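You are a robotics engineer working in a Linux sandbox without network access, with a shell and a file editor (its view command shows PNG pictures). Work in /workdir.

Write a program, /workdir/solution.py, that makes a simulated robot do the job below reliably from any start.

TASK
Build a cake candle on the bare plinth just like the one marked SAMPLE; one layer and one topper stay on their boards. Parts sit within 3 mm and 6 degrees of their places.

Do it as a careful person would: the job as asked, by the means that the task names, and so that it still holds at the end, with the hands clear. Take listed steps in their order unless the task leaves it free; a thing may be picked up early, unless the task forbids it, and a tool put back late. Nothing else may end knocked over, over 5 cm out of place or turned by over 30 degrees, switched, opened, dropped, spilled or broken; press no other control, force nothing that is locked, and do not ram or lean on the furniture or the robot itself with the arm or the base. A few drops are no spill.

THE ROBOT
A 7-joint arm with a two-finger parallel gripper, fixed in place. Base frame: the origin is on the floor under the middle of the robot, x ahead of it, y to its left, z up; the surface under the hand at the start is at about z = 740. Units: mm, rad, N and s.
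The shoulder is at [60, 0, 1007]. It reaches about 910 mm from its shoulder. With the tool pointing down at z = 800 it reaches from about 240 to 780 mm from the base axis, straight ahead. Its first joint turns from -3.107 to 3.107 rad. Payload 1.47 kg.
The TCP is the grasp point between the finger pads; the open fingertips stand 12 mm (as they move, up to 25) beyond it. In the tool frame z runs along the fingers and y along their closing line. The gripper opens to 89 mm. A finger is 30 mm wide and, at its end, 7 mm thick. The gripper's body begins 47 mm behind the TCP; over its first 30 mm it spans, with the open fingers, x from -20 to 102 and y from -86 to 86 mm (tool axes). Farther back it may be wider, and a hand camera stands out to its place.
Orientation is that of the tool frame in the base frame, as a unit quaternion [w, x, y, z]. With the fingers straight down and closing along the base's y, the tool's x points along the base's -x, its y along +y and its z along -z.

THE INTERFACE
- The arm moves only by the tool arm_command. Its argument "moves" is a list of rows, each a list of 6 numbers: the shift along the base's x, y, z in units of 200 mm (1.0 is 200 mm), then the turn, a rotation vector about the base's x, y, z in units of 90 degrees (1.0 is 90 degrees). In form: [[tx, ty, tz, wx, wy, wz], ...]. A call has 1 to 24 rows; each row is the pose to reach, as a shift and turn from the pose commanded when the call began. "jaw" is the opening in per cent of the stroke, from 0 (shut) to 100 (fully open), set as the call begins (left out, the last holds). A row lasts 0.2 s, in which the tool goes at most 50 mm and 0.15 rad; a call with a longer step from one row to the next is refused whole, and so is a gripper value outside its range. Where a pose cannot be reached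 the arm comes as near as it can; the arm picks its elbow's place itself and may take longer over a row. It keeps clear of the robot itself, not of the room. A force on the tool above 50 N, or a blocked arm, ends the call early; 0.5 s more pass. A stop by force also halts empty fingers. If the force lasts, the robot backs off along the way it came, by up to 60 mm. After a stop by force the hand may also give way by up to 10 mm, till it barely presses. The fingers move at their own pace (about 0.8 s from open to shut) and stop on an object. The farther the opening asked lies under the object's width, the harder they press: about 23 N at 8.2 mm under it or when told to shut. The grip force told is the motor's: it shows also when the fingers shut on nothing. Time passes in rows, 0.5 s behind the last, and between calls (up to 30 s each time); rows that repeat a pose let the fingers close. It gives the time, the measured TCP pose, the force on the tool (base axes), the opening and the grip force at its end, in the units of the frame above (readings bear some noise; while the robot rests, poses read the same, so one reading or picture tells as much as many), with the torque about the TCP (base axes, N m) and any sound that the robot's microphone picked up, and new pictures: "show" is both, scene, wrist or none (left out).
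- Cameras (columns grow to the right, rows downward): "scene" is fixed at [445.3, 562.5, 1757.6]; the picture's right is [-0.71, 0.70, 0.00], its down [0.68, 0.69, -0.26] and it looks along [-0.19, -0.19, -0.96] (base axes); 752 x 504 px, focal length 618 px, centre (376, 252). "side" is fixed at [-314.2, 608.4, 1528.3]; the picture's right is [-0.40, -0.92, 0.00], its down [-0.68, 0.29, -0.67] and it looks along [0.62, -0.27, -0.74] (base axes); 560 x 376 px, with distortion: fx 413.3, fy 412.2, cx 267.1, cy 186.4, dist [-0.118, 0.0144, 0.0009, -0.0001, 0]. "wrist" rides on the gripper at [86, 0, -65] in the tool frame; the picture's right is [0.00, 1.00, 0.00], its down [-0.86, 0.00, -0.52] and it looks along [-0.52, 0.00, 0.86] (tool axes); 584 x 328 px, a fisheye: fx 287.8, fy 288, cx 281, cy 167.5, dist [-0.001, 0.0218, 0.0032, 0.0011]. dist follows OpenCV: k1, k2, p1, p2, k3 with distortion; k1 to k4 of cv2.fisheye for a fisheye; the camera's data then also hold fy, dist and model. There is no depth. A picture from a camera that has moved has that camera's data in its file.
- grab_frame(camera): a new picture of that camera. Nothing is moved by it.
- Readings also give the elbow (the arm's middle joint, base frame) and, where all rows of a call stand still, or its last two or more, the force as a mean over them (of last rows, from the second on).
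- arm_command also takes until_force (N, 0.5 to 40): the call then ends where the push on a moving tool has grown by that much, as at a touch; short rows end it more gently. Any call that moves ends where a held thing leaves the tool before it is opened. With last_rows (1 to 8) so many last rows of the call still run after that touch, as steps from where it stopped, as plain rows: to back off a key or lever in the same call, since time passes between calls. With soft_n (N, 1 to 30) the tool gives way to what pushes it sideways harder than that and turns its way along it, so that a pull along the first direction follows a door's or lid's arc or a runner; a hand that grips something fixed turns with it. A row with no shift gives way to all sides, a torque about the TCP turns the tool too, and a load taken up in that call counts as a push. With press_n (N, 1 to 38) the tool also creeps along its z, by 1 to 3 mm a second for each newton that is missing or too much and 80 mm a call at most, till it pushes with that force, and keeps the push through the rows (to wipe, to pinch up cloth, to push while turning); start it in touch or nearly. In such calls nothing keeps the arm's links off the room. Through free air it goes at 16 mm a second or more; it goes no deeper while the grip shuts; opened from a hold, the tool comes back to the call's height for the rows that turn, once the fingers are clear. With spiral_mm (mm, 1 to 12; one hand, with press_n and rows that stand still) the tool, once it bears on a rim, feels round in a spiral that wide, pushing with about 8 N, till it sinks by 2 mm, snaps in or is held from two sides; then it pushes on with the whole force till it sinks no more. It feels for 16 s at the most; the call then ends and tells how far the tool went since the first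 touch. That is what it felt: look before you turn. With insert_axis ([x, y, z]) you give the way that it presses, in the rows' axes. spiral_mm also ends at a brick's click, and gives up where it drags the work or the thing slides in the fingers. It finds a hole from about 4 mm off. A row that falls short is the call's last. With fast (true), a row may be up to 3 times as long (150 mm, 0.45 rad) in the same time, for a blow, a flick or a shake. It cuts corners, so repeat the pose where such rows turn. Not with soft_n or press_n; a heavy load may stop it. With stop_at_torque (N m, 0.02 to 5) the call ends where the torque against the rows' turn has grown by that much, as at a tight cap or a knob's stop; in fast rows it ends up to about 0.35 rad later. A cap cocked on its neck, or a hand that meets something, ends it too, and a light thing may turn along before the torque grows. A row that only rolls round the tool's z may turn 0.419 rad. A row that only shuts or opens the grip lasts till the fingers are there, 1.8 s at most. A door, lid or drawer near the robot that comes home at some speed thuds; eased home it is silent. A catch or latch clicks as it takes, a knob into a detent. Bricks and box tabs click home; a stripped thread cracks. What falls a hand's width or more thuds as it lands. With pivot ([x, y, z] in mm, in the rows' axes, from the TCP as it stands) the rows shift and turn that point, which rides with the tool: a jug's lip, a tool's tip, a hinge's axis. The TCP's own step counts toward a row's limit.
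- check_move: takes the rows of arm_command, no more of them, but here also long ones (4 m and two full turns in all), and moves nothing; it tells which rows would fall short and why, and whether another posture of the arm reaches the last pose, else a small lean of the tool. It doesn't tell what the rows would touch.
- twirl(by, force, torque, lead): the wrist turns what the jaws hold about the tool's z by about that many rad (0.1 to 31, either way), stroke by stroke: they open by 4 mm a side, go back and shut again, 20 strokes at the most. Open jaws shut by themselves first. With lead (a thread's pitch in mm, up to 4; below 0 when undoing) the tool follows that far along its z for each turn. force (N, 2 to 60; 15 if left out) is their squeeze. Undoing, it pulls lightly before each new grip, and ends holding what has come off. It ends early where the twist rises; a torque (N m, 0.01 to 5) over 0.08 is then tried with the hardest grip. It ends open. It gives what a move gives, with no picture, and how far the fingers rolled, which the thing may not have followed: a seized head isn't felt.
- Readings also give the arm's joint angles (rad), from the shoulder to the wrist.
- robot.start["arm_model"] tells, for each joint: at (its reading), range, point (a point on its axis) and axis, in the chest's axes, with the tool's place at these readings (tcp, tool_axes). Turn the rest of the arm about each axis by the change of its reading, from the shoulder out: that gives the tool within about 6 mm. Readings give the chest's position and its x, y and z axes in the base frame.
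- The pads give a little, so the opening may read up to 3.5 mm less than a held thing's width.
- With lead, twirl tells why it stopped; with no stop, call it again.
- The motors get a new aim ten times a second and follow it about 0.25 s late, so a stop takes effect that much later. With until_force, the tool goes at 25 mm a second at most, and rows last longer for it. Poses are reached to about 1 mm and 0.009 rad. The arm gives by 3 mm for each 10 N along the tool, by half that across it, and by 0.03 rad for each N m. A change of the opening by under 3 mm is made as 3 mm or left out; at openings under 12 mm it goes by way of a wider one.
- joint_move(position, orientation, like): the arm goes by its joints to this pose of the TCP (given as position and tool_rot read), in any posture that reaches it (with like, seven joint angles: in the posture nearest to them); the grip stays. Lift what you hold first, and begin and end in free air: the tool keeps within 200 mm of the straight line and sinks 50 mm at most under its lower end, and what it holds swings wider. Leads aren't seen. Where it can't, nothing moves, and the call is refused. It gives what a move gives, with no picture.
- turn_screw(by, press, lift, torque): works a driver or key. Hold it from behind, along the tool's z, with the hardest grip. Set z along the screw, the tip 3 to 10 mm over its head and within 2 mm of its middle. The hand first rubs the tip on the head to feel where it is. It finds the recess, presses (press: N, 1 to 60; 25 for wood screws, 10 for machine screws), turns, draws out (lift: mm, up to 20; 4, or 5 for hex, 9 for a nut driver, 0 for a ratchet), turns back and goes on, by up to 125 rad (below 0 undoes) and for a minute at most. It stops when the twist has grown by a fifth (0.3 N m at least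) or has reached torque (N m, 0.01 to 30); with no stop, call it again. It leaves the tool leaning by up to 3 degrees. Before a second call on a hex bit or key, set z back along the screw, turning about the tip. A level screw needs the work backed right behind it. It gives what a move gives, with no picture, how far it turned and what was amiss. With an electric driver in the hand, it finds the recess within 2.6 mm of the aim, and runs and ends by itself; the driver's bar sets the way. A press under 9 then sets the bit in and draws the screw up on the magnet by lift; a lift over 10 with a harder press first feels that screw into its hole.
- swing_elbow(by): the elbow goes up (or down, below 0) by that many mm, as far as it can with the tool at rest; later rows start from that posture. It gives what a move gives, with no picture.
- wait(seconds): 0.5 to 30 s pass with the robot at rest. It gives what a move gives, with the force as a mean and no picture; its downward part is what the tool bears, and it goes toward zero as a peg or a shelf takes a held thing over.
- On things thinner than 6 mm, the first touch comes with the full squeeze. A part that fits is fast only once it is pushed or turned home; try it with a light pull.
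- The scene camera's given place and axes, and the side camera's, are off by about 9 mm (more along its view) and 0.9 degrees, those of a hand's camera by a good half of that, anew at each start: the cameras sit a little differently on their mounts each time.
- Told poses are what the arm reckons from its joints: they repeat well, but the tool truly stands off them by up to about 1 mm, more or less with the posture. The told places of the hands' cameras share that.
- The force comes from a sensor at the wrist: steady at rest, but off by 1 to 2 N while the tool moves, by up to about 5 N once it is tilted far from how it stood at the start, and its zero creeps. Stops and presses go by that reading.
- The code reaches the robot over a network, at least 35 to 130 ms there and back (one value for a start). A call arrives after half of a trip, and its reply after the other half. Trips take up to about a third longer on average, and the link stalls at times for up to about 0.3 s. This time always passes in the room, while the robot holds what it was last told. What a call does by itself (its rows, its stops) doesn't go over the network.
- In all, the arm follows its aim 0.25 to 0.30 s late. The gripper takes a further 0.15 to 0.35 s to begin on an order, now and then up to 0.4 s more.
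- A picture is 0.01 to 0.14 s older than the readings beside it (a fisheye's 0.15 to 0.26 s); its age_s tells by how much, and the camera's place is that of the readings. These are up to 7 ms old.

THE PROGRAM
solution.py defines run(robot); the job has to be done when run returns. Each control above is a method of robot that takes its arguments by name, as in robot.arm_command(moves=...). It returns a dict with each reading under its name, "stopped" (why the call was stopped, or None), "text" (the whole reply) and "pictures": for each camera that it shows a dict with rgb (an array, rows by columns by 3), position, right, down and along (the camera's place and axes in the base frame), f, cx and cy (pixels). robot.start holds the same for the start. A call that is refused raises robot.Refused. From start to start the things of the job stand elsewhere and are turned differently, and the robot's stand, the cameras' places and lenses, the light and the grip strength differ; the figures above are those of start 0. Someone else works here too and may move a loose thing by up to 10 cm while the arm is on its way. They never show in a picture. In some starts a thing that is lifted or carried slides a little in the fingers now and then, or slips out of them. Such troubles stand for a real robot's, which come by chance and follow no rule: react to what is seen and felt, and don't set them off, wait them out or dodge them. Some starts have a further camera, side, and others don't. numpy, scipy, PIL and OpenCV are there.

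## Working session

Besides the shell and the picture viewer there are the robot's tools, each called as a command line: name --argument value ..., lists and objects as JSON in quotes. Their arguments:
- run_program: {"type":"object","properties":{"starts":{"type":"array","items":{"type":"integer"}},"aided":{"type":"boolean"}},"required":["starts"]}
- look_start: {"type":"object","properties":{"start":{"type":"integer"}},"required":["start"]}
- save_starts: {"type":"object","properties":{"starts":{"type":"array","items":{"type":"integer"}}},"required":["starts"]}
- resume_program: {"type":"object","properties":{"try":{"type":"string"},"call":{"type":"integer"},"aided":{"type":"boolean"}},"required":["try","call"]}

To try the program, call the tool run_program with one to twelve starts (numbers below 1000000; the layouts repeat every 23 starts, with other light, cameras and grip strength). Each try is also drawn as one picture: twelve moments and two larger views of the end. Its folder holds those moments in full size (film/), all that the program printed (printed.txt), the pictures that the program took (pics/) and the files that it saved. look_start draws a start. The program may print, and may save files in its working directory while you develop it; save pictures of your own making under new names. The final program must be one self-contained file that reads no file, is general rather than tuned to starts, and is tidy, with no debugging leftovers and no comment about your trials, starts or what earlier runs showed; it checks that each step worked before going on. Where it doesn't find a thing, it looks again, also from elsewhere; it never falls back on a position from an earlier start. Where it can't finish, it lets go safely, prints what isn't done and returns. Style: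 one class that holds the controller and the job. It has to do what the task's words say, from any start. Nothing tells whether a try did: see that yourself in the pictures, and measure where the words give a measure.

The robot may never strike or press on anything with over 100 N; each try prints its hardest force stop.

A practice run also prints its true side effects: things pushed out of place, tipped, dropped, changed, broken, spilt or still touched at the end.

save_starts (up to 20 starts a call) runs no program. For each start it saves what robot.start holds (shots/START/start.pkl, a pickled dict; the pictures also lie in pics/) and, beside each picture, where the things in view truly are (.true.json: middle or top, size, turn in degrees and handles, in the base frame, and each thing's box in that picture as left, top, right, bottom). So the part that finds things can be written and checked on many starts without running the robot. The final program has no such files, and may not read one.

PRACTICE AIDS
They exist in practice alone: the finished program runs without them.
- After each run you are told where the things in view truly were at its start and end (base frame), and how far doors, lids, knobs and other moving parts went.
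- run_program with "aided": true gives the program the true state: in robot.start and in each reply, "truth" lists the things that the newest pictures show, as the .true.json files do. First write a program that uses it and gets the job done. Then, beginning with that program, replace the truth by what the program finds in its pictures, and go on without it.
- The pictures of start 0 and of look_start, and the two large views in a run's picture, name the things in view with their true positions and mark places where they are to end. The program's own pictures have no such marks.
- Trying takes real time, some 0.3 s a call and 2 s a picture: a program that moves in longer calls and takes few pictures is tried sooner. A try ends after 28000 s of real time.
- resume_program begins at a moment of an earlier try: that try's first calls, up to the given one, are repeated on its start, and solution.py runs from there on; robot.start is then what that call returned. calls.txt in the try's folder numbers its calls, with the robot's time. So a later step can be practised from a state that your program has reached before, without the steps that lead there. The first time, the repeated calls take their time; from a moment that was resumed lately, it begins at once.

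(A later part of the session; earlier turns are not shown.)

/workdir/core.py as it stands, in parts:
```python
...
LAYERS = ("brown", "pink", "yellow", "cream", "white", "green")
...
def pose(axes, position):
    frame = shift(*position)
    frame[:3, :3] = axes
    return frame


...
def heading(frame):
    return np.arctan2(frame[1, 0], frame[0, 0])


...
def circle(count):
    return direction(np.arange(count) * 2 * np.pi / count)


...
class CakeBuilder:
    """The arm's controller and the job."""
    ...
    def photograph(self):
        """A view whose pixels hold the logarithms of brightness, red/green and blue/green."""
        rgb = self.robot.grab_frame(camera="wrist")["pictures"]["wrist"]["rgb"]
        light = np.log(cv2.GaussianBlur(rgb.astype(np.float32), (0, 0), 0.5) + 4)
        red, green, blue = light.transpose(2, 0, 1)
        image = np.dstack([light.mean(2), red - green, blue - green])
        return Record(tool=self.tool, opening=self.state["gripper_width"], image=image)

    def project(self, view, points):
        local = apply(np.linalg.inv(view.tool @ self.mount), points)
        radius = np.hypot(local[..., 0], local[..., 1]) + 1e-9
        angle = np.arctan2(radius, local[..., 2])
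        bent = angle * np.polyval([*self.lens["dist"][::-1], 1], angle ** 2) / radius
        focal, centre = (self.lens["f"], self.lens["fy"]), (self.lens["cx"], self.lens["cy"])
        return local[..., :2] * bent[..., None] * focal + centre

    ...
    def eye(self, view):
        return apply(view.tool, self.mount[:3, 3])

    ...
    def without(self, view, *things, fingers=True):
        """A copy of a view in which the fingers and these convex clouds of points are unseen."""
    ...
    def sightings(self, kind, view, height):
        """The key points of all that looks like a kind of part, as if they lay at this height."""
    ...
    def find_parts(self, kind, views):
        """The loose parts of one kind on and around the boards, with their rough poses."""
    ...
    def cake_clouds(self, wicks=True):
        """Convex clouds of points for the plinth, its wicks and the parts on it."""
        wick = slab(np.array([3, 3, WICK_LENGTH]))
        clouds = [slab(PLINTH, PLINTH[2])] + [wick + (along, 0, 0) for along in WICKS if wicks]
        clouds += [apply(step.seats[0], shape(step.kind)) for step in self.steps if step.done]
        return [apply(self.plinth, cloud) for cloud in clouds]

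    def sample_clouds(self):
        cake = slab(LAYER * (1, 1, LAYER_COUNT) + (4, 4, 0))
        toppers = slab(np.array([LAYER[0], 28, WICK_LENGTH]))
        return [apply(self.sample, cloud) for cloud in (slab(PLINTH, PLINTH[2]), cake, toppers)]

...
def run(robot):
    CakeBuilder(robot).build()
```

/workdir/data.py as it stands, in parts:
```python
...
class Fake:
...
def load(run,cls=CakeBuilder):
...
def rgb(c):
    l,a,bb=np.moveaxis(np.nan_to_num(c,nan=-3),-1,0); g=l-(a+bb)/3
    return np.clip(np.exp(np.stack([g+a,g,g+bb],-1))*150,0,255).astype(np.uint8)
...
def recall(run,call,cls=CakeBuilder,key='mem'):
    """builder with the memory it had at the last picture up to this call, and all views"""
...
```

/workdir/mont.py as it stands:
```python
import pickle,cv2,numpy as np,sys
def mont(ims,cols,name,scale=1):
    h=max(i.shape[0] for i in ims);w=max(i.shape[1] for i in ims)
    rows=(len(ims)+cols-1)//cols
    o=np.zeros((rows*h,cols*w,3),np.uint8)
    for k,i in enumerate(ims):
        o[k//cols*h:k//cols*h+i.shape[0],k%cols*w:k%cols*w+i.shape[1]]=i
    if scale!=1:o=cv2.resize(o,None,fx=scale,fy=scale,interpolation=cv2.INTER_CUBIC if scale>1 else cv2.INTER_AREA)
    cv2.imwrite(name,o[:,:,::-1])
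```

run_program --starts '[230,231,232,233,234,241,242,244,247,250,251,252]'

```text
start 230: the program ran to its end; ended at 433 s after 270 calls; force stops 0; side effects: none; picture: runs/022_start230/film.png
truly, at the start (base frame, mm): cake plinth middle [406.0, 480.0, 791.0], turned -131.0 degrees; brown wax layer middle [548.0, 394.0, 758.0], turned -36.0 degrees; pink wax layer middle [455.0, 264.0, 758.0], turned -36.0 degrees; yellow wax layer middle [150.0, 637.0, 758.0], turned -57.0 degrees; cream wax layer middle [502.0, 329.0, 758.0], turned -36.0 degrees; white wax layer middle [217.0, 681.0, 758.0], turned -57.0 degrees; cream swirl middle [95.0, 600.0, 761.0], turned -57.0 degrees; cream swirl middle [417.0, 210.0, 761.0], turned -36.0 degrees; wax macaron middle [459.0, 180.0, 756.0], turned -36.0 degrees; wax heart middle [374.0, 240.0, 759.0], turned -36.0 degrees; wax strawberry middle [66.0, 644.0, 759.0], turned -57.0 degrees; wax blueberry middle [123.0, 557.0, 756.0], turned -57.0 degrees; macaron layer board middle [482.0, 301.0, 751.0], turned -36.0 degrees; strawberry layer board middle [188.0, 662.0, 751.0], turned -57.0 degrees
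truly, at the end (base frame, mm): cake plinth middle [406.0, 480.0, 791.0], turned -131.0 degrees; brown wax layer middle [405.0, 480.0, 762.0], turned 49.0 degrees; pink wax layer middle [406.0, 480.0, 774.0], turned 49.0 degrees; yellow wax layer middle [406.0, 480.0, 786.0], turned -131.0 degrees; cream wax layer middle [406.0, 480.0, 798.0], turned 49.0 degrees; white wax layer middle [406.0, 480.0, 810.0], turned -131.0 degrees; cream swirl middle [389.0, 461.0, 825.0], turned -109.0 degrees; cream swirl middle [423.0, 499.0, 825.0], turned -19.0 degrees; wax macaron middle [440.0, 519.0, 820.0], turned -36.0 degrees; wax heart middle [406.0, 480.0, 823.0], turned 48.0 degrees; wax strawberry middle [372.0, 441.0, 823.0], turned -71.0 degrees; sample cake candle middle [500.0, 621.0, 791.0], turned -53.0 degrees; wax blueberry middle [123.0, 557.0, 756.0], turned -57.0 degrees; green wax layer middle [284.0, 725.0, 758.0], turned -57.0 degrees; strawberry layer board middle [188.0, 662.0, 751.0], turned -57.0 degrees; macaron layer board middle [482.0, 301.0, 751.0], turned -36.0 degrees
The sample, from the bottom up: brown, pink, yellow, cream, white, heart, strawberry, macaron
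Setback: the heart part slipped out of the fingers.
The cake candle is finished.
t 432.6 cpu 47 calls 271

start 231: the program ran to its end; ended at 454 s after 268 calls; force stops 0; side effects: none; picture: runs/022_start231/film.png
truly, at the start (base frame, mm): cake plinth middle [453.0, 558.0, 791.0], turned -151.0 degrees; brown wax layer middle [622.0, 425.0, 758.0], turned -40.0 degrees; pink wax layer middle [519.0, 303.0, 758.0], turned -40.0 degrees; yellow wax layer middle [232.0, 658.0, 758.0], turned -50.0 degrees; cream wax layer middle [571.0, 364.0, 758.0], turned -40.0 degrees; white wax layer middle [293.0, 710.0, 758.0], turned -50.0 degrees; cream swirl middle [181.0, 616.0, 761.0], turned -50.0 degrees; cream swirl middle [477.0, 252.0, 761.0], turned -40.0 degrees; wax macaron middle [516.0, 219.0, 756.0], turned -40.0 degrees; wax heart middle [437.0, 286.0, 759.0], turned -40.0 degrees; wax strawberry middle [148.0, 656.0, 759.0], turned -50.0 degrees; macaron layer board middle [549.0, 338.0, 751.0], turned -40.0 degrees
truly, at the end (base frame, mm): cake plinth middle [453.0, 558.0, 791.0], turned -151.0 degrees; brown wax layer middle [453.0, 558.0, 762.0], turned 29.0 degrees; pink wax layer middle [453.0, 558.0, 774.0], turned 29.0 degrees; yellow wax layer middle [453.0, 558.0, 786.0], turned -150.0 degrees; cream wax layer middle [453.0, 558.0, 798.0], turned 29.0 degrees; white wax layer middle [453.0, 558.0, 810.0], turned -152.0 degrees; cream swirl middle [430.0, 546.0, 825.0], turned -94.0 degrees; cream swirl middle [476.0, 571.0, 825.0], turned -39.0 degrees; wax macaron middle [499.0, 583.0, 820.0], turned 109.0 degrees; wax heart middle [453.0, 558.0, 823.0], turned 29.0 degrees; wax strawberry middle [408.0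, 534.0, 823.0], turned -79.0 degrees; wax blueberry middle [215.0, 576.0, 756.0], turned -50.0 degrees; strawberry layer board middle [267.0, 688.0, 751.0], turned -50.0 degrees; green wax layer middle [354.0, 761.0, 758.0], turned -50.0 degrees; sample cake candle middle [597.0, 674.0, 791.0], turned -65.0 degrees; macaron layer board middle [549.0, 338.0, 751.0], turned -40.0 degrees
The sample, from the bottom up: brown, pink, yellow, cream, white, heart, strawberry, macaron
The cake candle is finished.
t 453.7 cpu 52 calls 269

start 232: the program ran to its end; ended at 577 s after 332 calls; force stops 0; side effects: none; picture: runs/022_start232/film.png
truly, at the start (base frame, mm): cake plinth middle [390.0, 507.0, 791.0], turned -55.0 degrees; brown wax layer middle [616.0, 313.0, 758.0], turned -47.0 degrees; pink wax layer middle [498.0, 204.0, 758.0], turned -47.0 degrees; yellow wax layer middle [149.0, 616.0, 758.0], turned -23.0 degrees; cream wax layer middle [557.0, 258.0, 758.0], turned -47.0 degrees; white wax layer middle [181.0, 690.0, 758.0], turned -23.0 degrees; cream swirl middle [123.0, 556.0, 761.0], turned -23.0 degrees; cream swirl middle [450.0, 160.0, 761.0], turned -47.0 degrees; wax macaron middle [485.0, 121.0, 756.0], turned -47.0 degrees; wax heart middle [414.0, 198.0, 759.0], turned -47.0 degrees; wax strawberry middle [75.0, 576.0, 759.0], turned -23.0 degrees; wax blueberry middle [171.0, 535.0, 756.0], turned -23.0 degrees; strawberry layer board middle [167.0, 659.0, 751.0], turned -23.0 degrees
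truly, at the end (base frame, mm): cake plinth middle [297.0, 478.0, 791.0], turned -69.0 degrees; brown wax layer middle [297.0, 478.0, 762.0], turned -69.0 degrees; pink wax layer middle [297.0, 478.0, 774.0], turned -69.0 degrees; yellow wax layer middle [298.0, 478.0, 786.0], turned -70.0 degrees; cream wax layer middle [297.0, 478.0, 798.0], turned -70.0 degrees; white wax layer middle [297.0, 478.0, 810.0], turned -69.0 degrees; cream swirl middle [306.0, 454.0, 825.0], turned 8.0 degrees; cream swirl middle [288.0, 503.0, 825.0], turned -138.0 degrees; wax macaron middle [278.0, 527.0, 820.0], turned -107.0 degrees; wax heart middle [297.0, 478.0, 823.0], turned -68.0 degrees; wax strawberry middle [316.0, 430.0, 823.0], turned -24.0 degrees; wax blueberry middle [171.0, 535.0, 756.0], turned -23.0 degrees; strawberry layer board middle [167.0, 659.0, 751.0], turned -23.0 degrees; green wax layer middle [212.0, 763.0, 758.0], turned -23.0 degrees; sample cake candle middle [540.0, 564.0, 791.0], turned -20.0 degrees
The sample, from the bottom up: brown, pink, yellow, cream, white, heart, strawberry, macaron
The cake candle is finished.
t 576.5 cpu 99 calls 333

start 233: the program ran to its end; ended at 556 s after 338 calls; force stops 0; side effects: none; picture: runs/022_start233/film.png
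truly, at the start (base frame, mm): cake plinth middle [477.0, 354.0, 791.0], turned -13.0 degrees; brown wax layer middle [657.0, 234.0, 758.0], turned -44.0 degrees; pink wax layer middle [545.0, 119.0, 758.0], turned -44.0 degrees; yellow wax layer middle [275.0, 501.0, 758.0], turned -45.0 degrees; cream wax layer middle [601.0, 176.0, 758.0], turned -44.0 degrees; white wax layer middle [332.0, 558.0, 758.0], turned -45.0 degrees; cream swirl middle [229.0, 455.0, 761.0], turned -45.0 degrees; cream swirl middle [500.0, 71.0, 761.0], turned -44.0 degrees; wax macaron middle [537.0, 35.0, 756.0], turned -44.0 degrees; wax heart middle [462.0, 107.0, 759.0], turned -44.0 degrees; wax strawberry middle [192.0, 491.0, 759.0], turned -45.0 degrees; wax blueberry middle [265.0, 418.0, 756.0], turned -45.0 degrees; strawberry layer board middle [308.0, 534.0, 751.0], turned -45.0 degrees; green wax layer middle [389.0, 614.0, 758.0], turned -45.0 degrees
truly, at the end (base frame, mm): cake plinth middle [411.0, 311.0, 791.0], turned -6.0 degrees; brown wax layer middle [412.0, 311.0, 762.0], turned -6.0 degrees; pink wax layer middle [412.0, 312.0, 774.0], turned -6.0 degrees; yellow wax layer middle [411.0, 312.0, 786.0], turned -5.0 degrees; cream wax layer middle [411.0, 312.0, 798.0], turned -5.0 degrees; white wax layer middle [411.0, 311.0, 810.0], turned -5.0 degrees; cream swirl middle [438.0, 309.0, 825.0], turned -117.0 degrees; cream swirl middle [385.0, 313.0, 825.0], turned -59.0 degrees; wax macaron middle [360.0, 316.0, 820.0], turned -44.0 degrees; wax heart middle [412.0, 311.0, 823.0], turned -4.0 degrees; wax strawberry middle [463.0, 306.0, 823.0], turned -91.0 degrees; wax blueberry middle [265.0, 418.0, 756.0], turned -45.0 degrees; strawberry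 layer board middle [308.0, 534.0, 751.0], turned -45.0 degrees; green wax layer middle [389.0, 614.0, 758.0], turned -45.0 degrees; macaron layer board middle [577.0, 152.0, 751.0], turned -44.0 degrees; sample cake candle middle [606.0, 502.0, 791.0], turned -81.0 degrees
Setback: the plinth was not found.
The sample, from the bottom up: brown, pink, yellow, cream, white, heart, strawberry, macaron
The cake candle is finished.
t 556.0 cpu 74 calls 339

start 234: the program ran to its end; ended at 823 s after 461 calls; force stops 0; side effects: none; picture: runs/022_start234/film.png
truly, at the start (base frame, mm): cake plinth middle [493.0, 521.0, 791.0], turned 33.0 degrees; brown wax layer middle [700.0, 385.0, 758.0], turned -49.0 degrees; pink wax layer middle [579.0, 280.0, 758.0], turned -49.0 degrees; yellow wax layer middle [217.0, 655.0, 758.0], turned -56.0 degrees; cream wax layer middle [639.0, 333.0, 758.0], turned -49.0 degrees; white wax layer middle [284.0, 700.0, 758.0], turned -56.0 degrees; cream swirl middle [163.0, 618.0, 761.0], turned -56.0 degrees; cream swirl middle [529.0, 237.0, 761.0], turned -49.0 degrees; wax macaron middle [563.0, 198.0, 756.0], turned -49.0 degrees; wax heart middle [495.0, 276.0, 759.0], turned -49.0 degrees; wax strawberry middle [133.0, 661.0, 759.0], turned -56.0 degrees
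truly, at the end (base frame, mm): cake plinth middle [550.0, 490.0, 791.0], turned 24.0 degrees; brown wax layer middle [550.0, 490.0, 762.0], turned 23.0 degrees; pink wax layer middle [550.0, 490.0, 774.0], turned 24.0 degrees; yellow wax layer middle [550.0, 490.0, 786.0], turned -156.0 degrees; cream wax layer middle [550.0, 489.0, 798.0], turned -156.0 degrees; white wax layer middle [550.0, 490.0, 810.0], turned -156.0 degrees; cream swirl middle [574.0, 501.0, 825.0], turned -133.0 degrees; cream swirl middle [526.0, 479.0, 825.0], turned -46.0 degrees; wax macaron middle [502.0, 469.0, 820.0], turned -48.0 degrees; wax heart middle [550.0, 489.0, 823.0], turned 24.0 degrees; wax strawberry middle [598.0, 511.0, 823.0], turned 65.0 degrees; sample cake candle middle [646.0, 623.0, 791.0], turned -38.0 degrees; macaron layer board middle [613.0, 310.0, 751.0], turned -49.0 degrees; green wax layer middle [350.0, 744.0, 758.0], turned -56.0 degrees; strawberry layer board middle [256.0, 680.0, 751.0], turned -56.0 degrees; wax blueberry middle [193.0, 574.0, 756.0], turned -56.0 degrees
Setback: the plinth was not found.
The sample, from the bottom up: brown, pink, yellow, cream, white, heart, strawberry, macaron
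Setback: the yellow part slipped out of the fingers.
Setback: the cream part slipped out of the fingers.
Setback: the white part did not go down to its seat.
Setback: the white part did not go down to its seat.
The cake candle is finished.
t 823.2 cpu 116 calls 462

start 241: the program ran to its end; ended at 496 s after 291 calls; force stops 0; side effects: none; picture: runs/022_start241/film.png
truly, at the start (base frame, mm): cake plinth middle [438.0, 579.0, 791.0], turned -21.0 degrees; brown wax layer middle [741.0, 399.0, 758.0], turned -66.0 degrees; pink wax layer middle [594.0, 334.0, 758.0], turned -66.0 degrees; yellow wax layer middle [183.0, 647.0, 758.0], turned -53.0 degrees; cream wax layer middle [667.0, 367.0, 758.0], turned -66.0 degrees; white wax layer middle [247.0, 694.0, 758.0], turned -53.0 degrees; cream swirl middle [130.0, 607.0, 761.0], turned -53.0 degrees; cream swirl middle [534.0, 307.0, 761.0], turned -66.0 degrees; wax macaron middle [555.0, 260.0, 756.0], turned -66.0 degrees; wax heart middle [513.0, 355.0, 759.0], turned -66.0 degrees; wax strawberry middle [99.0, 649.0, 759.0], turned -53.0 degrees; macaron layer board middle [636.0, 353.0, 751.0], turned -66.0 degrees
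truly, at the end (base frame, mm): cake plinth middle [438.0, 579.0, 791.0], turned -21.0 degrees; brown wax layer middle [438.0, 579.0, 762.0], turned -21.0 degrees; pink wax layer middle [438.0, 579.0, 774.0], turned -22.0 degrees; yellow wax layer middle [438.0, 579.0, 786.0], turned -22.0 degrees; cream wax layer middle [438.0, 579.0, 798.0], turned -21.0 degrees; white wax layer middle [439.0, 579.0, 810.0], turned -21.0 degrees; cream swirl middle [463.0, 569.0, 825.0], turned 21.0 degrees; cream swirl middle [414.0, 588.0, 825.0], turned -127.0 degrees; wax macaron middle [390.0, 597.0, 820.0], turned -82.0 degrees; wax heart middle [439.0, 578.0, 823.0], turned -21.0 degrees; wax strawberry middle [487.0, 560.0, 823.0], turned -8.0 degrees; green wax layer middle [311.0, 742.0, 758.0], turned -53.0 degrees; strawberry layer board middle [220.0, 674.0, 751.0], turned -53.0 degrees; wax blueberry middle [161.0, 565.0, 756.0], turned -53.0 degrees; sample cake candle middle [574.0, 676.0, 791.0], turned -58.0 degrees; macaron layer board middle [636.0, 352.0, 751.0], turned -66.0 degrees
The sample, from the bottom up: brown, pink, yellow, cream, white, heart, strawberry, macaron
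The cake candle is finished.
t 496.3 cpu 56 calls 292

start 242: the program ran to its end; ended at 807 s after 469 calls; force stops 0; side effects: none; picture: runs/022_start242/film.png
truly, at the start (base frame, mm): cake plinth middle [396.0, 515.0, 791.0], turned -41.0 degrees; brown wax layer middle [734.0, 426.0, 758.0], turned -48.0 degrees; pink wax layer middle [615.0, 319.0, 758.0], turned -48.0 degrees; yellow wax layer middle [188.0, 616.0, 758.0], turned -47.0 degrees; cream wax layer middle [675.0, 373.0, 758.0], turned -48.0 degrees; white wax layer middle [246.0, 671.0, 758.0], turned -47.0 degrees; cream swirl middle [140.0, 570.0, 761.0], turned -47.0 degrees; cream swirl middle [566.0, 275.0, 761.0], turned -48.0 degrees; wax macaron middle [601.0, 236.0, 756.0], turned -48.0 degrees; wax heart middle [531.0, 314.0, 759.0], turned -48.0 degrees; wax strawberry middle [105.0, 608.0, 759.0], turned -47.0 degrees; macaron layer board middle [649.0, 350.0, 751.0], turned -48.0 degrees
truly, at the end (base frame, mm): cake plinth middle [396.0, 515.0, 791.0], turned -41.0 degrees; brown wax layer middle [396.0, 514.0, 762.0], turned -41.0 degrees; pink wax layer middle [396.0, 514.0, 774.0], turned -41.0 degrees; yellow wax layer middle [396.0, 515.0, 786.0], turned -41.0 degrees; cream wax layer middle [396.0, 515.0, 798.0], turned -41.0 degrees; white wax layer middle [396.0, 515.0, 810.0], turned -41.0 degrees; cream swirl middle [416.0, 498.0, 825.0], turned 31.0 degrees; cream swirl middle [376.0, 532.0, 825.0], turned -123.0 degrees; wax macaron middle [357.0, 548.0, 820.0], turned -78.0 degrees; wax heart middle [397.0, 515.0, 823.0], turned -40.0 degrees; wax strawberry middle [436.0, 481.0, 823.0], turned -18.0 degrees; wax blueberry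 middle [176.0, 533.0, 756.0], turned -47.0 degrees; strawberry layer board middle [222.0, 647.0, 751.0], turned -47.0 degrees; green wax layer middle [304.0, 726.0, 758.0], turned -47.0 degrees; sample cake candle middle [543.0, 664.0, 791.0], turned -24.0 degrees; macaron layer board middle [649.0, 350.0, 751.0], turned -48.0 degrees
The sample, from the bottom up: brown, pink, yellow, cream, white, heart, strawberry, macaron
Setback: the brown part cannot be gripped.
Setback: the brown part cannot be gripped.
Setback: the cream part slipped out of the fingers.
Setback: the cream part slipped out of the fingers.
The cake candle is finished.
t 807.4 cpu 121 calls 470

start 244: the program ran to its end; ended at 494 s after 290 calls; force stops 0; side effects: none; picture: runs/022_start244/film.png
truly, at the start (base frame, mm): cake plinth middle [442.0, 394.0, 791.0], turned -49.0 degrees; brown wax layer middle [752.0, 330.0, 758.0], turned -60.0 degrees; pink wax layer middle [614.0, 249.0, 758.0], turned -60.0 degrees; yellow wax layer middle [222.0, 535.0, 758.0], turned -44.0 degrees; cream wax layer middle [683.0, 289.0, 758.0], turned -60.0 degrees; white wax layer middle [277.0, 593.0, 758.0], turned -44.0 degrees; cream swirl middle [176.0, 487.0, 761.0], turned -44.0 degrees; cream swirl middle [557.0, 216.0, 761.0], turned -60.0 degrees; wax macaron middle [583.0, 171.0, 756.0], turned -60.0 degrees; wax heart middle [531.0, 261.0, 759.0], turned -60.0 degrees; wax strawberry middle [139.0, 523.0, 759.0], turned -44.0 degrees; wax blueberry middle [214.0, 451.0, 756.0], turned -44.0 degrees; strawberry layer board middle [254.0, 568.0, 751.0], turned -44.0 degrees; green wax layer middle [332.0, 650.0, 758.0], turned -44.0 degrees
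truly, at the end (base frame, mm): cake plinth middle [442.0, 394.0, 791.0], turned -49.0 degrees; brown wax layer middle [443.0, 394.0, 762.0], turned -49.0 degrees; pink wax layer middle [442.0, 395.0, 774.0], turned -48.0 degrees; yellow wax layer middle [443.0, 394.0, 786.0], turned -48.0 degrees; cream wax layer middle [443.0, 394.0, 798.0], turned -48.0 degrees; white wax layer middle [443.0, 394.0, 810.0], turned -48.0 degrees; cream swirl middle [460.0, 375.0, 825.0], turned 21.0 degrees; cream swirl middle [425.0, 414.0, 825.0], turned -134.0 degrees; wax macaron middle [408.0, 433.0, 820.0], turned -90.0 degrees; wax heart middle [443.0, 394.0, 823.0], turned -48.0 degrees; wax strawberry middle [477.0, 356.0, 823.0], turned -31.0 degrees; wax blueberry middle [214.0, 451.0, 756.0], turned -44.0 degrees; strawberry layer board middle [254.0, 568.0, 751.0], turned -44.0 degrees; green wax layer middle [332.0, 650.0, 758.0], turned -44.0 degrees; sample cake candle middle [606.0, 611.0, 791.0], turned -16.0 degrees; macaron layer board middle [654.0, 272.0, 751.0], turned -60.0 degrees
The sample, from the bottom up: brown, pink, yellow, cream, white, heart, strawberry, macaron
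The cake candle is finished.
t 494.3 cpu 53 calls 291

start 247: the program ran to its end; ended at 531 s after 299 calls; force stops 0; side effects: none; picture: runs/022_start247/film.png
truly, at the start (base frame, mm): cake plinth middle [418.0, 517.0, 791.0], turned -47.0 degrees; brown wax layer middle [723.0, 425.0, 758.0], turned -46.0 degrees; pink wax layer middle [607.0, 315.0, 758.0], turned -46.0 degrees; yellow wax layer middle [256.0, 660.0, 758.0], turned -46.0 degrees; cream wax layer middle [665.0, 370.0, 758.0], turned -46.0 degrees; white wax layer middle [314.0, 716.0, 758.0], turned -46.0 degrees; cream swirl middle [209.0, 615.0, 761.0], turned -46.0 degrees; cream swirl middle [560.0, 269.0, 761.0], turned -46.0 degrees; wax macaron middle [595.0, 231.0, 756.0], turned -46.0 degrees; wax heart middle [501.0, 241.0, 756.0], turned -54.0 degrees; wax strawberry middle [173.0, 653.0, 759.0], turned -46.0 degrees; wax blueberry middle [245.0, 577.0, 756.0], turned -46.0 degrees
truly, at the end (base frame, mm): cake plinth middle [418.0, 517.0, 791.0], turned -48.0 degrees; brown wax layer middle [418.0, 517.0, 762.0], turned -48.0 degrees; pink wax layer middle [419.0, 518.0, 774.0], turned -48.0 degrees; yellow wax layer middle [418.0, 517.0, 786.0], turned -48.0 degrees; cream wax layer middle [418.0, 518.0, 798.0], turned -47.0 degrees; white wax layer middle [419.0, 517.0, 810.0], turned -48.0 degrees; cream swirl middle [436.0, 498.0, 825.0], turned 14.0 degrees; cream swirl middle [401.0, 536.0, 825.0], turned -121.0 degrees; wax macaron middle [384.0, 555.0, 820.0], turned -92.0 degrees; wax heart middle [419.0, 517.0, 823.0], turned -47.0 degrees; wax strawberry middle [454.0, 479.0, 823.0], turned -32.0 degrees; wax blueberry middle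 [245.0, 577.0, 756.0], turned -46.0 degrees; strawberry layer board middle [290.0, 692.0, 751.0], turned -46.0 degrees; green wax layer middle [372.0, 771.0, 758.0], turned -46.0 degrees; sample cake candle middle [572.0, 632.0, 791.0], turned -35.0 degrees; macaron layer board middle [640.0, 346.0, 751.0], turned -46.0 degrees
The sample, from the bottom up: brown, pink, yellow, cream, white, heart, strawberry, macaron
The cake candle is finished.
t 530.3 cpu 58 calls 300

start 250: the program ran to its end; ended at 461 s after 268 calls; force stops 0; side effects: none; picture: runs/022_start250/film.png
truly, at the start (base frame, mm): cake plinth middle [425.0, 519.0, 791.0], turned 19.0 degrees; brown wax layer middle [610.0, 455.0, 758.0], turned -44.0 degrees; pink wax layer middle [499.0, 340.0, 758.0], turned -44.0 degrees; yellow wax layer middle [183.0, 680.0, 758.0], turned -33.0 degrees; cream wax layer middle [555.0, 398.0, 758.0], turned -44.0 degrees; white wax layer middle [227.0, 747.0, 758.0], turned -33.0 degrees; cream swirl middle [147.0, 624.0, 761.0], turned -33.0 degrees; cream swirl middle [454.0, 292.0, 761.0], turned -44.0 degrees; wax macaron middle [491.0, 256.0, 756.0], turned -44.0 degrees; wax heart middle [416.0, 328.0, 759.0], turned -44.0 degrees; wax strawberry middle [103.0, 653.0, 759.0], turned -33.0 degrees
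truly, at the end (base frame, mm): cake plinth middle [425.0, 519.0, 791.0], turned 19.0 degrees; brown wax layer middle [425.0, 519.0, 762.0], turned 19.0 degrees; pink wax layer middle [425.0, 519.0, 774.0], turned 19.0 degrees; yellow wax layer middle [425.0, 519.0, 786.0], turned 19.0 degrees; cream wax layer middle [425.0, 519.0, 798.0], turned 19.0 degrees; white wax layer middle [425.0, 519.0, 810.0], turned 19.0 degrees; cream swirl middle [401.0, 510.0, 825.0], turned -93.0 degrees; cream swirl middle [450.0, 527.0, 825.0], turned -58.0 degrees; wax macaron middle [376.0, 502.0, 820.0], turned -44.0 degrees; wax heart middle [426.0, 520.0, 823.0], turned 20.0 degrees; wax strawberry middle [475.0, 536.0, 823.0], turned -64.0 degrees; wax blueberry middle [190.0, 596.0, 756.0], turned -33.0 degrees; macaron layer board middle [531.0, 373.0, 751.0], turned -44.0 degrees; sample cake candle middle [537.0, 727.0, 791.0], turned -62.0 degrees; strawberry layer board middle [208.0, 718.0, 751.0], turned -33.0 degrees; green wax layer middle [270.0, 813.0, 758.0], turned -33.0 degrees
The sample, from the bottom up: brown, pink, yellow, cream, white, heart, strawberry, macaron
The cake candle is finished.
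t 461.1 cpu 49 calls 269

start 251: the program ran to its end; ended at 447 s after 259 calls; force stops 0; side effects: none; picture: runs/022_start251/film.png
truly, at the start (base frame, mm): cake plinth middle [425.0, 370.0, 791.0], turned 28.0 degrees; brown wax layer middle [693.0, 255.0, 758.0], turned -66.0 degrees; pink wax layer middle [546.0, 190.0, 758.0], turned -66.0 degrees; yellow wax layer middle [183.0, 498.0, 758.0], turned -50.0 degrees; cream wax layer middle [619.0, 222.0, 758.0], turned -66.0 degrees; white wax layer middle [244.0, 549.0, 758.0], turned -50.0 degrees; cream swirl middle [132.0, 456.0, 761.0], turned -50.0 degrees; cream swirl middle [486.0, 163.0, 761.0], turned -66.0 degrees; wax macaron middle [507.0, 116.0, 756.0], turned -66.0 degrees; wax heart middle [465.0, 211.0, 759.0], turned -66.0 degrees; wax strawberry middle [48.0, 525.0, 756.0], turned 131.0 degrees; wax blueberry middle [165.0, 416.0, 756.0], turned -50.0 degrees; strawberry layer board middle [218.0, 527.0, 751.0], turned -50.0 degrees; green wax layer middle [306.0, 600.0, 758.0], turned -50.0 degrees; sample cake candle middle [537.0, 535.0, 791.0], turned -19.0 degrees
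truly, at the end (base frame, mm): cake plinth middle [422.0, 370.0, 791.0], turned 30.0 degrees; brown wax layer middle [422.0, 369.0, 762.0], turned 30.0 degrees; pink wax layer middle [422.0, 370.0, 774.0], turned 30.0 degrees; yellow wax layer middle [422.0, 370.0, 786.0], turned -150.0 degrees; cream wax layer middle [422.0, 370.0, 798.0], turned 30.0 degrees; white wax layer middle [421.0, 369.0, 810.0], turned -149.0 degrees; cream swirl middle [400.0, 357.0, 825.0], turned -95.0 degrees; cream swirl middle [445.0, 383.0, 825.0], turned -50.0 degrees; wax macaron middle [377.0, 342.0, 820.0], turned -66.0 degrees; wax heart middle [421.0, 369.0, 823.0], turned -148.0 degrees; wax strawberry middle [466.0, 397.0, 823.0], turned 179.0 degrees; wax blueberry middle [165.0, 416.0, 756.0], turned -50.0 degrees; strawberry layer board middle [218.0, 527.0, 751.0], turned -50.0 degrees; sample cake candle middle [537.0, 535.0, 791.0], turned -19.0 degrees; green wax layer middle [306.0, 600.0, 758.0], turned -50.0 degrees; macaron layer board middle [588.0, 209.0, 751.0], turned -66.0 degrees
The sample, from the bottom up: brown, pink, yellow, cream, white, heart, strawberry, macaron
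The cake candle is finished.
t 447.1 cpu 45 calls 260

start 252: the program ran to its end; ended at 420 s after 254 calls; force stops 0; side effects: none; picture: runs/022_start252/film.png
truly, at the start (base frame, mm): cake plinth middle [292.0, 405.0, 791.0], turned -43.0 degrees; brown wax layer middle [585.0, 293.0, 758.0], turned -61.0 degrees; pink wax layer middle [445.0, 216.0, 758.0], turned -61.0 degrees; yellow wax layer middle [112.0, 510.0, 758.0], turned -43.0 degrees; cream wax layer middle [515.0, 254.0, 758.0], turned -61.0 degrees; white wax layer middle [167.0, 568.0, 758.0], turned -43.0 degrees; cream swirl middle [67.0, 462.0, 761.0], turned -43.0 degrees; cream swirl middle [387.0, 184.0, 761.0], turned -61.0 degrees; wax macaron middle [412.0, 139.0, 756.0], turned -61.0 degrees; wax heart middle [362.0, 230.0, 759.0], turned -61.0 degrees; wax strawberry middle [29.0, 497.0, 759.0], turned -43.0 degrees; wax blueberry middle [104.0, 426.0, 756.0], turned -43.0 degrees; macaron layer board middle [485.0, 238.0, 751.0], turned -61.0 degrees; strawberry layer board middle [144.0, 543.0, 751.0], turned -43.0 degrees; sample cake candle middle [445.0, 580.0, 791.0], turned -51.0 degrees; green wax layer middle [222.0, 626.0, 758.0], turned -43.0 degrees
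truly, at the end (base frame, mm): cake plinth middle [292.0, 405.0, 791.0], turned -43.0 degrees; brown wax layer middle [291.0, 405.0, 762.0], turned -42.0 degrees; pink wax layer middle [291.0, 405.0, 774.0], turned -42.0 degrees; yellow wax layer middle [292.0, 405.0, 786.0], turned -43.0 degrees; cream wax layer middle [291.0, 405.0, 798.0], turned -43.0 degrees; white wax layer middle [292.0, 405.0, 810.0], turned -43.0 degrees; cream swirl middle [311.0, 387.0, 825.0], turned 2.0 degrees; cream swirl middle [272.0, 422.0, 825.0], turned -136.0 degrees; wax macaron middle [254.0, 440.0, 820.0], turned -92.0 degrees; wax heart middle [291.0, 404.0, 823.0], turned -43.0 degrees; wax strawberry middle [329.0, 369.0, 823.0], turned -29.0 degrees; wax blueberry middle [105.0, 426.0, 756.0], turned -43.0 degrees; strawberry layer board middle [144.0, 543.0, 751.0], turned -43.0 degrees; green wax layer middle [222.0, 626.0, 758.0], turned -43.0 degrees; sample cake candle middle [445.0, 580.0, 791.0], turned -51.0 degrees; macaron layer board middle [485.0, 238.0, 751.0], turned -61.0 degrees
The sample, from the bottom up: brown, pink, yellow, cream, white, heart, strawberry, macaron
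The cake candle is finished.
t 419.8 cpu 45 calls 255
```

```bash
cd /workdir && ls runs/022_start234; grep -v "measured\|close" runs/022_start234/notes.txt | sed -n '/seat white/,/seat heart/p' | cut -c1-120; echo; grep -v "close\| plinth (" runs/022_start242/notes.txt | sed -n '1,/seat pink.*\[0\./p' | grep -v "measured.* 0\.[0-5]" | cut -c1-120 | head -50; echo; grep "plinth\|lowered\|pushed\|spiral" runs/022_start251/notes.txt | cut -c1-100
```

```text
calls.txt
film
film.png
log.pkl
notes.txt
pics
printed.txt
solution.py
 266 seat white [-157.3, 297.1, -52.0, 80.1]
 266 pick white [-30.0, 0.0, 24.1] 0.0 
 275 plinth ((0.162), 12) [550.8, 488.5]
 277 lowered white 41.1 0.0
 278 pushed 38.7
 289 seat white [-156.7, 299.7, -52.0, 79.6]
 289 pick white [-45.0, -0.0, 24.1] 0.0 
 298 plinth ((0.143), 12) [551.6, 488.8]
 300 lowered white 38.2 0.0
 301 pushed 35.5
 336 seat white [-152.3, 301.8, -52.0, 80.0]
 336 pick white [-45.0, 0.0, 24.1] 0.0 
 345 plinth ((0.147), 12) [551.3, 488.7]
 347 lowered white 34.2 0.0
 348 pushed -0.6
 354 seat white [0.6, 0.4, -0.0, 0.5]
 358 seat heart [-135.9, -173.1, -64.0, 73.9]

  52 measured brown 0.63 ((0.54), (0.63), 33) [770.8, 397.3, 748.5]
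  52 measured brown 0.63 ((0.59), (0.63), 63) [749.0, 383.4, 710.4]
  52 seat brown [-359.6, -158.5, -8.0, 32.8]
  56 measured brown 0.62 ((0.55), (0.62), 18) [766.6, 392.4, 746.4]
  56 seat brown [-359.6, -152.0, -10.1, 18.2]
  84 measured brown 0.84 ((0.78), (0.84), 12) [735.8, 427.8, 754.9]
  84 measured brown 0.63 ((0.63), (0.64), 27) [750.9, 408.1, 759.0]
  84 seat brown [-313.2, -158.4, 2.0, 14.1]
  88 measured pink 0.88 ((0.88), (0.88), 4) [614.9, 319.2, 753.0]
  88 measured pink 0.88 ((0.88), (0.88), 3) [614.9, 319.2, 753.0]
  88 pick pink [0.0, 0.0, 24.1] 0.0 
  94 aside pink [420.0, 300.0, 765.0] 0.0
 104 measured brown 0.83 ((0.83), (0.82), 12) [734.4, 426.3, 753.2]
 104 measured brown 0.83 ((0.83), (0.82), 12) [734.4, 426.4, 753.0]
 104 measured brown 0.66 ((0.56), (0.66), 49) [732.9, 421.9, 773.5]
 104 measured brown 0.65 ((0.58), (0.65), 58) [720.8, 407.1, 712.0]
 104 seat brown [-313.1, -156.4, -4.0, 6.8]
 108 measured cream 0.82 ((0.82), (0.84), 6) [674.5, 372.4, 752.8]
 108 measured cream 0.82 ((0.82), (0.84), 5) [674.5, 372.4, 752.8]
 108 pick cream [-30.0, -0.0, 24.1] 0.0 
 123 measured cream 0.83 ((0.83), (0.85), 4) [670.6, 374.8, 752.6]
 127 measured brown 0.86 ((0.86), (0.86), 3) [734.0, 426.2, 752.3]
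 127 seat brown [-312.9, -156.0, -4.0, 6.9]
 131 measured cream 0.87 ((0.87), (0.88), 3) [670.1, 375.0, 753.0]
 131 measured cream 0.87 ((0.87), (0.88), 3) [670.1, 375.0, 753.0]
 131 pick cream [-15.0, 0.0, 24.1] 0.0 
 137 aside cream [612.0, 338.0, 777.0] 0.0
 147 measured brown 0.84 ((0.84), (0.84), 1) [734.0, 426.1, 752.4]
 147 seat brown [-313.0, -155.9, -4.0, 6.9]
 151 measured cream 0.89 ((0.89), (0.89), 1) [620.1, 325.5, 753.4]
 151 measured cream 0.89 ((0.89), (0.89), 2) [620.1, 325.5, 753.4]
 151 pick cream [0.0, 0.0, 24.1] 0.0 
 157 aside cream [619.0, 325.0, 777.0] 0.0
 167 measured brown 0.86 ((0.86), (0.87), 1) [733.8, 425.9, 753.1]
 167 seat brown [-312.9, -155.7, -4.0, 6.9]
 171 measured cream 0.88 ((0.88), (0.88), 8) [620.2, 325.8, 753.1]
 171 measured cream 0.88 ((0.88), (0.88), 7) [620.2, 325.8, 753.1]
 171 pick cream [0.0, 0.0, 24.1] 0.0 
 177 aside cream [619.0, 325.0, 777.0] 0.0
 187 measured brown 0.85 ((0.85), (0.87), 7) [734.0, 426.2, 752.7]
 187 seat brown [-312.9, -156.0, -4.0, 7.1]
 191 measured cream 0.87 ((0.87), (0.88), 7) [620.2, 324.6, 752.7]
 191 measured cream 0.87 ((0.87), (0.88), 7) [620.2, 324.6, 752.7]
 191 pick cream [0.0, 0.0, 24.1] 0.0 
 226 measured brown 0.82 ((0.82), (0.81), 9) [734.0, 425.9, 753.1]
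 226 measured brown 0.82 ((0.82), (0.82), 8) [734.0, 425.9, 753.1]
 226 measured brown 0.65 ((0.65), (0.66), 21) [714.8, 433.6, 645.2]
 226 seat brown [-313.7, -155.2, -4.0, 6.9]
 230 measured cream 0.82 ((0.82), (0.84), 7) [620.0, 324.1, 753.0]
 230 measured cream 0.82 ((0.82), (0.84), 7) [620.0, 324.1, 753.0]

  55 plinth ((1.064), 12) [425.5, 370.0]
  57 lowered brown -0.1 19.9
  76 plinth ((0.333), 12) [425.8, 370.2]
  78 lowered pink -0.5 7.9
  97 plinth ((0.201), 12) [426.0, 370.2]
  99 lowered yellow -0.8 0.0
 118 plinth ((0.275), 12) [426.3, 370.2]
 120 lowered cream 0.7 0.0
 140 plinth ((0.198), 12) [425.7, 370.4]
 142 lowered white -0.0 0.0
 161 plinth ((0.267), 12) [425.8, 370.0]
 165 lowered heart -0.4 0.0
 184 plinth ((0.171), 12) [426.4, 370.4]
 186 lowered strawberry 0.1 0.9
 206 plinth ((0.162), 12) [425.9, 370.1]
 208 lowered macaron 7.5 0.0
 209 pushed 6.3
 211 spiral -0.7
 230 plinth ((0.198), 12) [422.2, 369.7]
 232 lowered swirl 0.4 0.0
 251 plinth ((0.283), 12) [422.3, 369.4]
 253 lowered swirl -0.4 0.0
```

```bash
cd /workdir && cat > t33.py <<'E'
from data import *
b,V,L=recall('022_start242',50); p=[q for q in b.parts if q.kind=='brown'][0]; print(p.pose[:3,3],np.degrees(heading(p.pose)))
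ims=[]
for c in [c for c in sorted(V) if 44<=c<=57][:6]:
    v=V[c]; im=v.rgb.copy(); print(c,b.eye(v))
    for P in b.sightings('brown',b.without(v),764):
        print('   ',P[:,:2].ravel())
        for q in b.project(v,P): cv2.circle(im,tuple(np.int32(q)),5,(255,0,0),1)
    ims.append(im)
cv2.imwrite('v/a.png',np.vstack([np.hstack(ims[i:i+2]) for i in (0,2)])[...,::-1])
E
python3 t33.py; head -12 runs/022_start242/notes.txt | cut -c1-120
```

```text
[768.88 392.77 752.55] -39.40066066347944
44 [480.95 526.52 986.34]
46 [803.45 332.34 978.93]
48 [734.21 452.64 979.57]
    [751.31 405.99 716.31 444.74]
    [751.31 405.99 708.81 413.49]
    [743.81 374.74 708.81 413.49]
50 [707.65 359.52 979.29]
    [751.31 406.93 716.31 445.68]
    [697.56 425.68 727.56 391.93]
    [750.06 366.93 717.56 403.18]
    [716.31 445.68 717.56 403.18]
52 [786.95 402.55 980.35]
    [750.65 406.24 754.4  363.74]
54 [794.91 363.86 976.17]
  48 measured brown 0.54 ((0.54), (0.54), 22) [769.4, 391.2, 761.3]
  48 measured brown 0.52 ((0.44), (0.52), 26) [763.9, 391.6, 781.1]
  48 measured brown 0.36 ((0.36), (0.38), 20) [769.4, 392.6, 814.2]
  48 measured brown 0.53 ((0.53), (0.53), 24) [768.9, 392.9, 722.4]
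  52 measured brown 0.63 ((0.54), (0.63), 33) [770.8, 397.3, 748.5]
  52 measured brown 0.57 ((0.5), (0.57), 35) [742.9, 394.7, 800.3]
  52 measured brown 0.63 ((0.59), (0.63), 63) [749.0, 383.4, 710.4]
  52 seat brown [-359.6, -158.5, -8.0, 32.8]
  56 measured brown 0.62 ((0.55), (0.62), 18) [766.6, 392.4, 746.4]
  56 seat brown [-359.6, -152.0, -10.1, 18.2]
  84 measured brown 0.59 ((0.53), (0.59), 17) [766.8, 391.1, 747.1]
  84 measured brown 0.84 ((0.78), (0.84), 12) [735.8, 427.8, 754.9]
```

View /workdir/v/a.png

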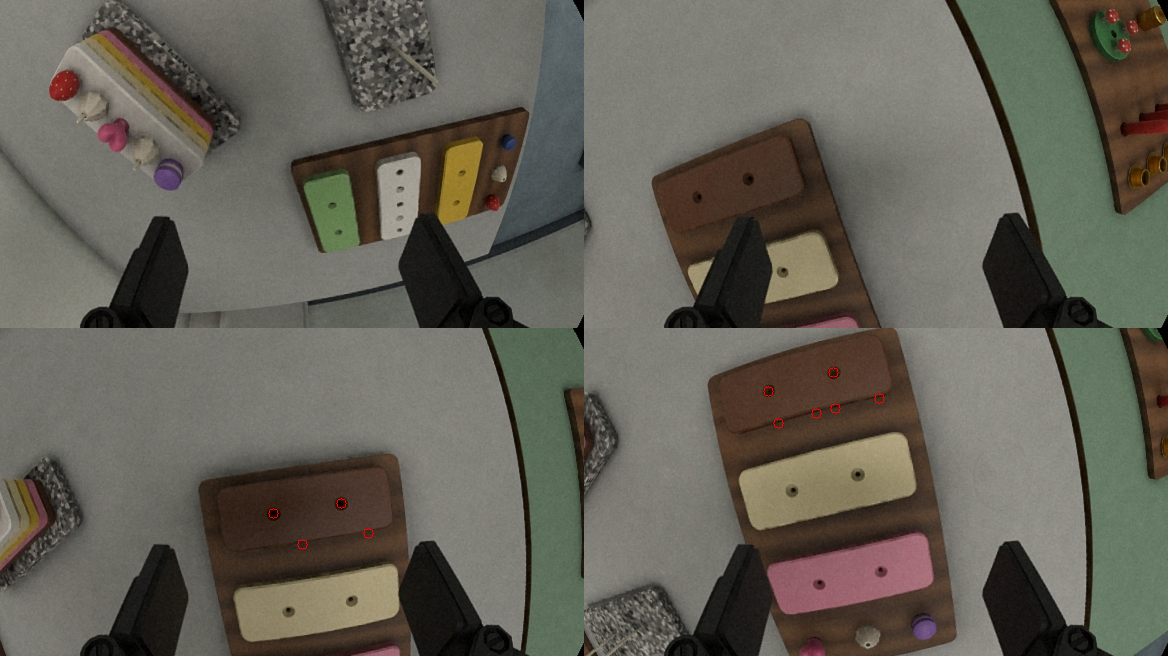

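```bash
cd /workdir && cat > t34.py <<'E'
# survey sightings of layers vs. layout truth; fit qualities from the notes
from data import *
import json,sys,os,multiprocessing as mp
def truth(n):
    T={}
    for f in glob.glob(f'shots/{n%23}/pics/*.true.json'):
        j=json.load(open(f)); j=j if isinstance(j,list) else j.get('things',j)
        for t in j: T.setdefault(t['name'],t)
    return T
def one(run):
    L=pickle.load(open(f'runs/{run}/log.pkl','rb'))
    calls=[i for i,e in enumerate(L) if 'mem' in e and pickle.loads(e['mem'])['steps']]
    if not calls: return run,''
    b,V,L=recall(run,calls[0]); T=truth(int(run.split('start')[1])); b.note=lambda *a:0
    S=[v for c,v in V.items() if c<calls[0] and b.eye(v)[2]>b.table+295][-12:]
    S=[b.without(v,*b.cake_clouds(),np.concatenate(b.sample_clouds())) for v in S]; out=''
    for k in LAYERS:
        t=T.get(k+' wax layer')
        if not t: continue
        near=[(b.sightings(k,v,b.table+24)) for v in S if np.linalg.norm((b.eye(v)-t['centre'])[:2])<200]
        good=sum(len(s)>0 and np.linalg.norm((s[0].mean(0)-t['centre'])[:2])<10 for s in near); bad=sum(len(s)>0 for s in near)-good
        P=b.find_parts(k,S); e=np.linalg.norm((P[0].pose[:3,3]-t['centre'])[:2]) if P else -1
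        out+=f' {k[:2]} {good}/{bad}/{len(near)}'+('' if 0<=e<10 else f'!!{e:.0f}')
    return run,out
if __name__=='__main__':
    R=[p[5:] for g in sys.argv[1:] for p in sorted(glob.glob('runs/'+g)) if os.path.exists(p+'/log.pkl')]
    with mp.Pool(2) as pool:
        for r in pool.imap(one,R): print(*r)
E
ls shots/0 shots/0/pics | head; OMP_NUM_THREADS=1 timeout 570 python3 t34.py '012_*' '013_*' '020_*' '022_*'
```

```text
shots/0:
pics
start.pkl

shots/0/pics:
000_scene.json
000_scene.png
000_scene.true.json
000_side.json
000_side.png
012_start142  br 1/0/2 pi 1/0/3 ye 1/0/2 cr 2/0/3 wh 1/0/2
012_start149  br 1/0/1 pi 2/0/3 ye 2/0/3 cr 1/0/2 wh 2/0/2
012_start155  br 0/0/0 pi 1/0/2 ye 0/0/2 cr 0/0/0 wh 1/0/1
012_start158 
013_start162  br 1/0/2 pi 2/0/3 ye 1/0/1 cr 1/0/3 wh 1/0/2
013_start165  br 1/0/2 pi 1/0/3 ye 1/0/3 cr 1/0/3 wh 1/0/2
```

```bash
cd /workdir && python3 - <<'E'
import glob,re,collections,numpy as np
Q=collections.defaultdict(list)
for f in glob.glob('runs/01[3-7]*/notes.txt')+glob.glob('runs/02*/notes.txt'):
    best={}
    for l in open(f):
        m=re.match(r'\s*(\d+) measured (\w+) ([\d.]+)',l)
        if m: best[int(m[1]),m[2]]=max(best.get((int(m[1]),m[2]),0),float(m[3]))
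    for (c,k),q in best.items(): Q[k].append((q,f[5:17],c))
for k,v in Q.items():
    v.sort(); print(k,len(v),np.histogram([x[0] for x in v],[0,.45,.55,.6,.65,.7,.75,.8,.9,1.1])[0],[x for x in v if .55<x[0]<.72 and x[1][:3] not in('015','016','017','014')][:5])
E
```

```text
brown 162 [  1   2   0   2   0   0   4 153   0] [(0.62, '022_start242', 56), (0.63, '022_start242', 52)]
pink 71 [ 0  0  0  0  0  0  0 21 50] []
yellow 80 [ 1  0  0  0  0  0  5 74  0] []
cream 113 [ 3  0  0  0  0  0  0 80 30] []
white 78 [ 3  0  0  1  0  1  2 53 18] [(0.6, '021_start211', 175), (0.7, '021_start211', 187)]
heart 55 [ 0  0  0  0  0  0  0  1 54] []
strawberry 59 [ 1  0  0  0  0  0  0  1 57] []
macaron 60 [ 1  0  0  0  1  0  0  5 53] [(0.68, '021_start211', 354)]
swirl 114 [ 2  0  0  0  2 10 15 68 17] [(0.7, '022_start231', 247)]
```

```bash
cd /workdir && free -g | head -2; df -h . | tail -1; time OMP_NUM_THREADS=1 timeout 300 python3 -c "
import t34
print(t34.one('022_start242')); print(t34.one('013_start169'))"
```

```text
               total        used        free      shared  buff/cache   available
Mem:               3           0           3           0           0           3
/dev/vda        252G   11G   71G  13% /
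('022_start242', ' br 0/1/1!!48 pi 0/0/3 ye 1/0/3 cr 1/0/2 wh 1/0/3')
('013_start169', ' br 2/0/2 pi 3/0/4 ye 2/0/3 cr 1/0/3 wh 1/1/3 gr 2/0/3')
real	0m29.914s
user	0m25.933s
sys	0m2.309s
```

```bash
cd /workdir && mkdir -p cache && cat > mkcache.py <<'E'
# small per-run cache: the first complete survey, and the views of each inspect
import pickle,glob,os,sys,numpy as np
from core import *
for p in sorted(glob.glob('runs/01[2-7]_*')+glob.glob('runs/0[2-9]*')):
    out=f'cache/{p[5:]}.pkl'
    if os.path.exists(out) or not os.path.exists(p+'/log.pkl'): continue
    L=pickle.load(open(p+'/log.pkl','rb')); shots=[]; st=L[0]['reply']; mem=None
    for i,e in enumerate(L):
        r=e['reply']
        if 'tool_rot' in r: st=r
        if e['call']=='grab_frame':
            m=pickle.loads(e['mem']) if 'mem' in e else None
            shots.append((i,{k:st[k] for k in('position','tool_rot','gripper_width')},r['pictures']['wrist']['rgb']))
            if m and m['steps']:
                mem=mem or (e['mem'],len(shots)-1)
                if len(shots)>mem[1]+1: break
    if mem:
        s=dict(L[0]['reply']); s['pictures']={k:v for k,v in s['pictures'].items() if k!='side'}
        pickle.dump(dict(start=s,mem=mem[0],first=mem[1],shots=shots[-26:],n=len(shots),granite=L[0].get('granite')),open(out,'wb'))
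    del L
E
time python3 mkcache.py; ls cache | wc -l; du -sh cache
cat > t34.py <<'E'
from data import *
import json,sys,os,multiprocessing as mp
def truth(n):
    T={}
    for f in glob.glob(f'shots/{n%23}/pics/*.true.json'):
        j=json.load(open(f)); j=j if isinstance(j,list) else j.get('things',j)
        for t in j: T.setdefault(t['name'],t)
    return T
def cached(f):
    C=pickle.load(open(f,'rb')); r=Fake(); r.start=C['start']; b=CakeBuilder(r); V=[]
    for k,v in pickle.loads(C['mem']).items(): setattr(b,k,v)
    b.granite=C['granite']
    for i,st,rgb_ in C['shots']:
        b.state=st; r.reply={'pictures':{'wrist':{'rgb':rgb_}}}; v=b.photograph(); v.rgb=rgb_; v.call=i; V.append(v)
    S=[v for v in V[:-2] if b.eye(v)[2]>b.table+295][-12:]
    return b,[b.without(v,*b.cake_clouds(),np.concatenate(b.sample_clouds())) for v in S],V[-2:]
def one(f):
    b,S,I=cached(f); T=truth(int(f[:-4].split('start')[1])); out=''; N=[]
    for k in KINDS:
        t=T.get(k+' wax layer')
        if not t: continue
        near=[b.sightings(k,v,b.table+24) for v in S]
        good=sum(len(s)>0 and np.linalg.norm((s[0].mean(0)-t['centre'])[:2])<10 for s in near); bad=sum(len(s)>0 for s in near)-good
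        P=b.find_parts(k,S); e=np.linalg.norm((P[0].pose[:3,3]-t['centre'])[:2]) if P else -1
        N.append((k,good,bad))
        if not 0<=e<10: out+=f' {k} {good}/{bad} !!{e:.0f}'
    return f,out,N
KINDS=LAYERS[:5]
if __name__=='__main__':
    if sys.argv[1:]: KINDS=sys.argv[1:]
    with mp.Pool(2) as pool: R=pool.map(one,sorted(glob.glob('cache/*.pkl')),1)
    for f,o,N in R:
        if o: print(f,o)
    for k in KINDS: print(k,'good',np.bincount([n[1] for r in R for n in r[2] if n[0]==k]),'bad',np.bincount([n[2] for r in R for n in r[2] if n[0]==k]))
E
time OMP_NUM_THREADS=1 timeout 400 python3 t34.py brown white
```

```text
14
218M	cache
cache/014_start170.pkl  brown 0/0 !!-1 white 0/0 !!-1
brown good [1 2 5 6] bad [13  0  1]
white good [1 2 9 1 1] bad [7 5 2]Traceback (most recent call last):
  File "/workdir/mkcache.py", line 13, in <module>
    shots.append((i,{k:st[k] for k in('position','tool_rot','gripper_width')},r['pictures']['wrist']['rgb']))
                                                                              ~~~~~~~~~~~~~^^^^^^^^^
KeyError: 'wrist'

real	0m8.232s
user	0m1.625s
sys	0m5.332s

real	0m52.359s
user	1m34.997s
sys	0m0.867s
```

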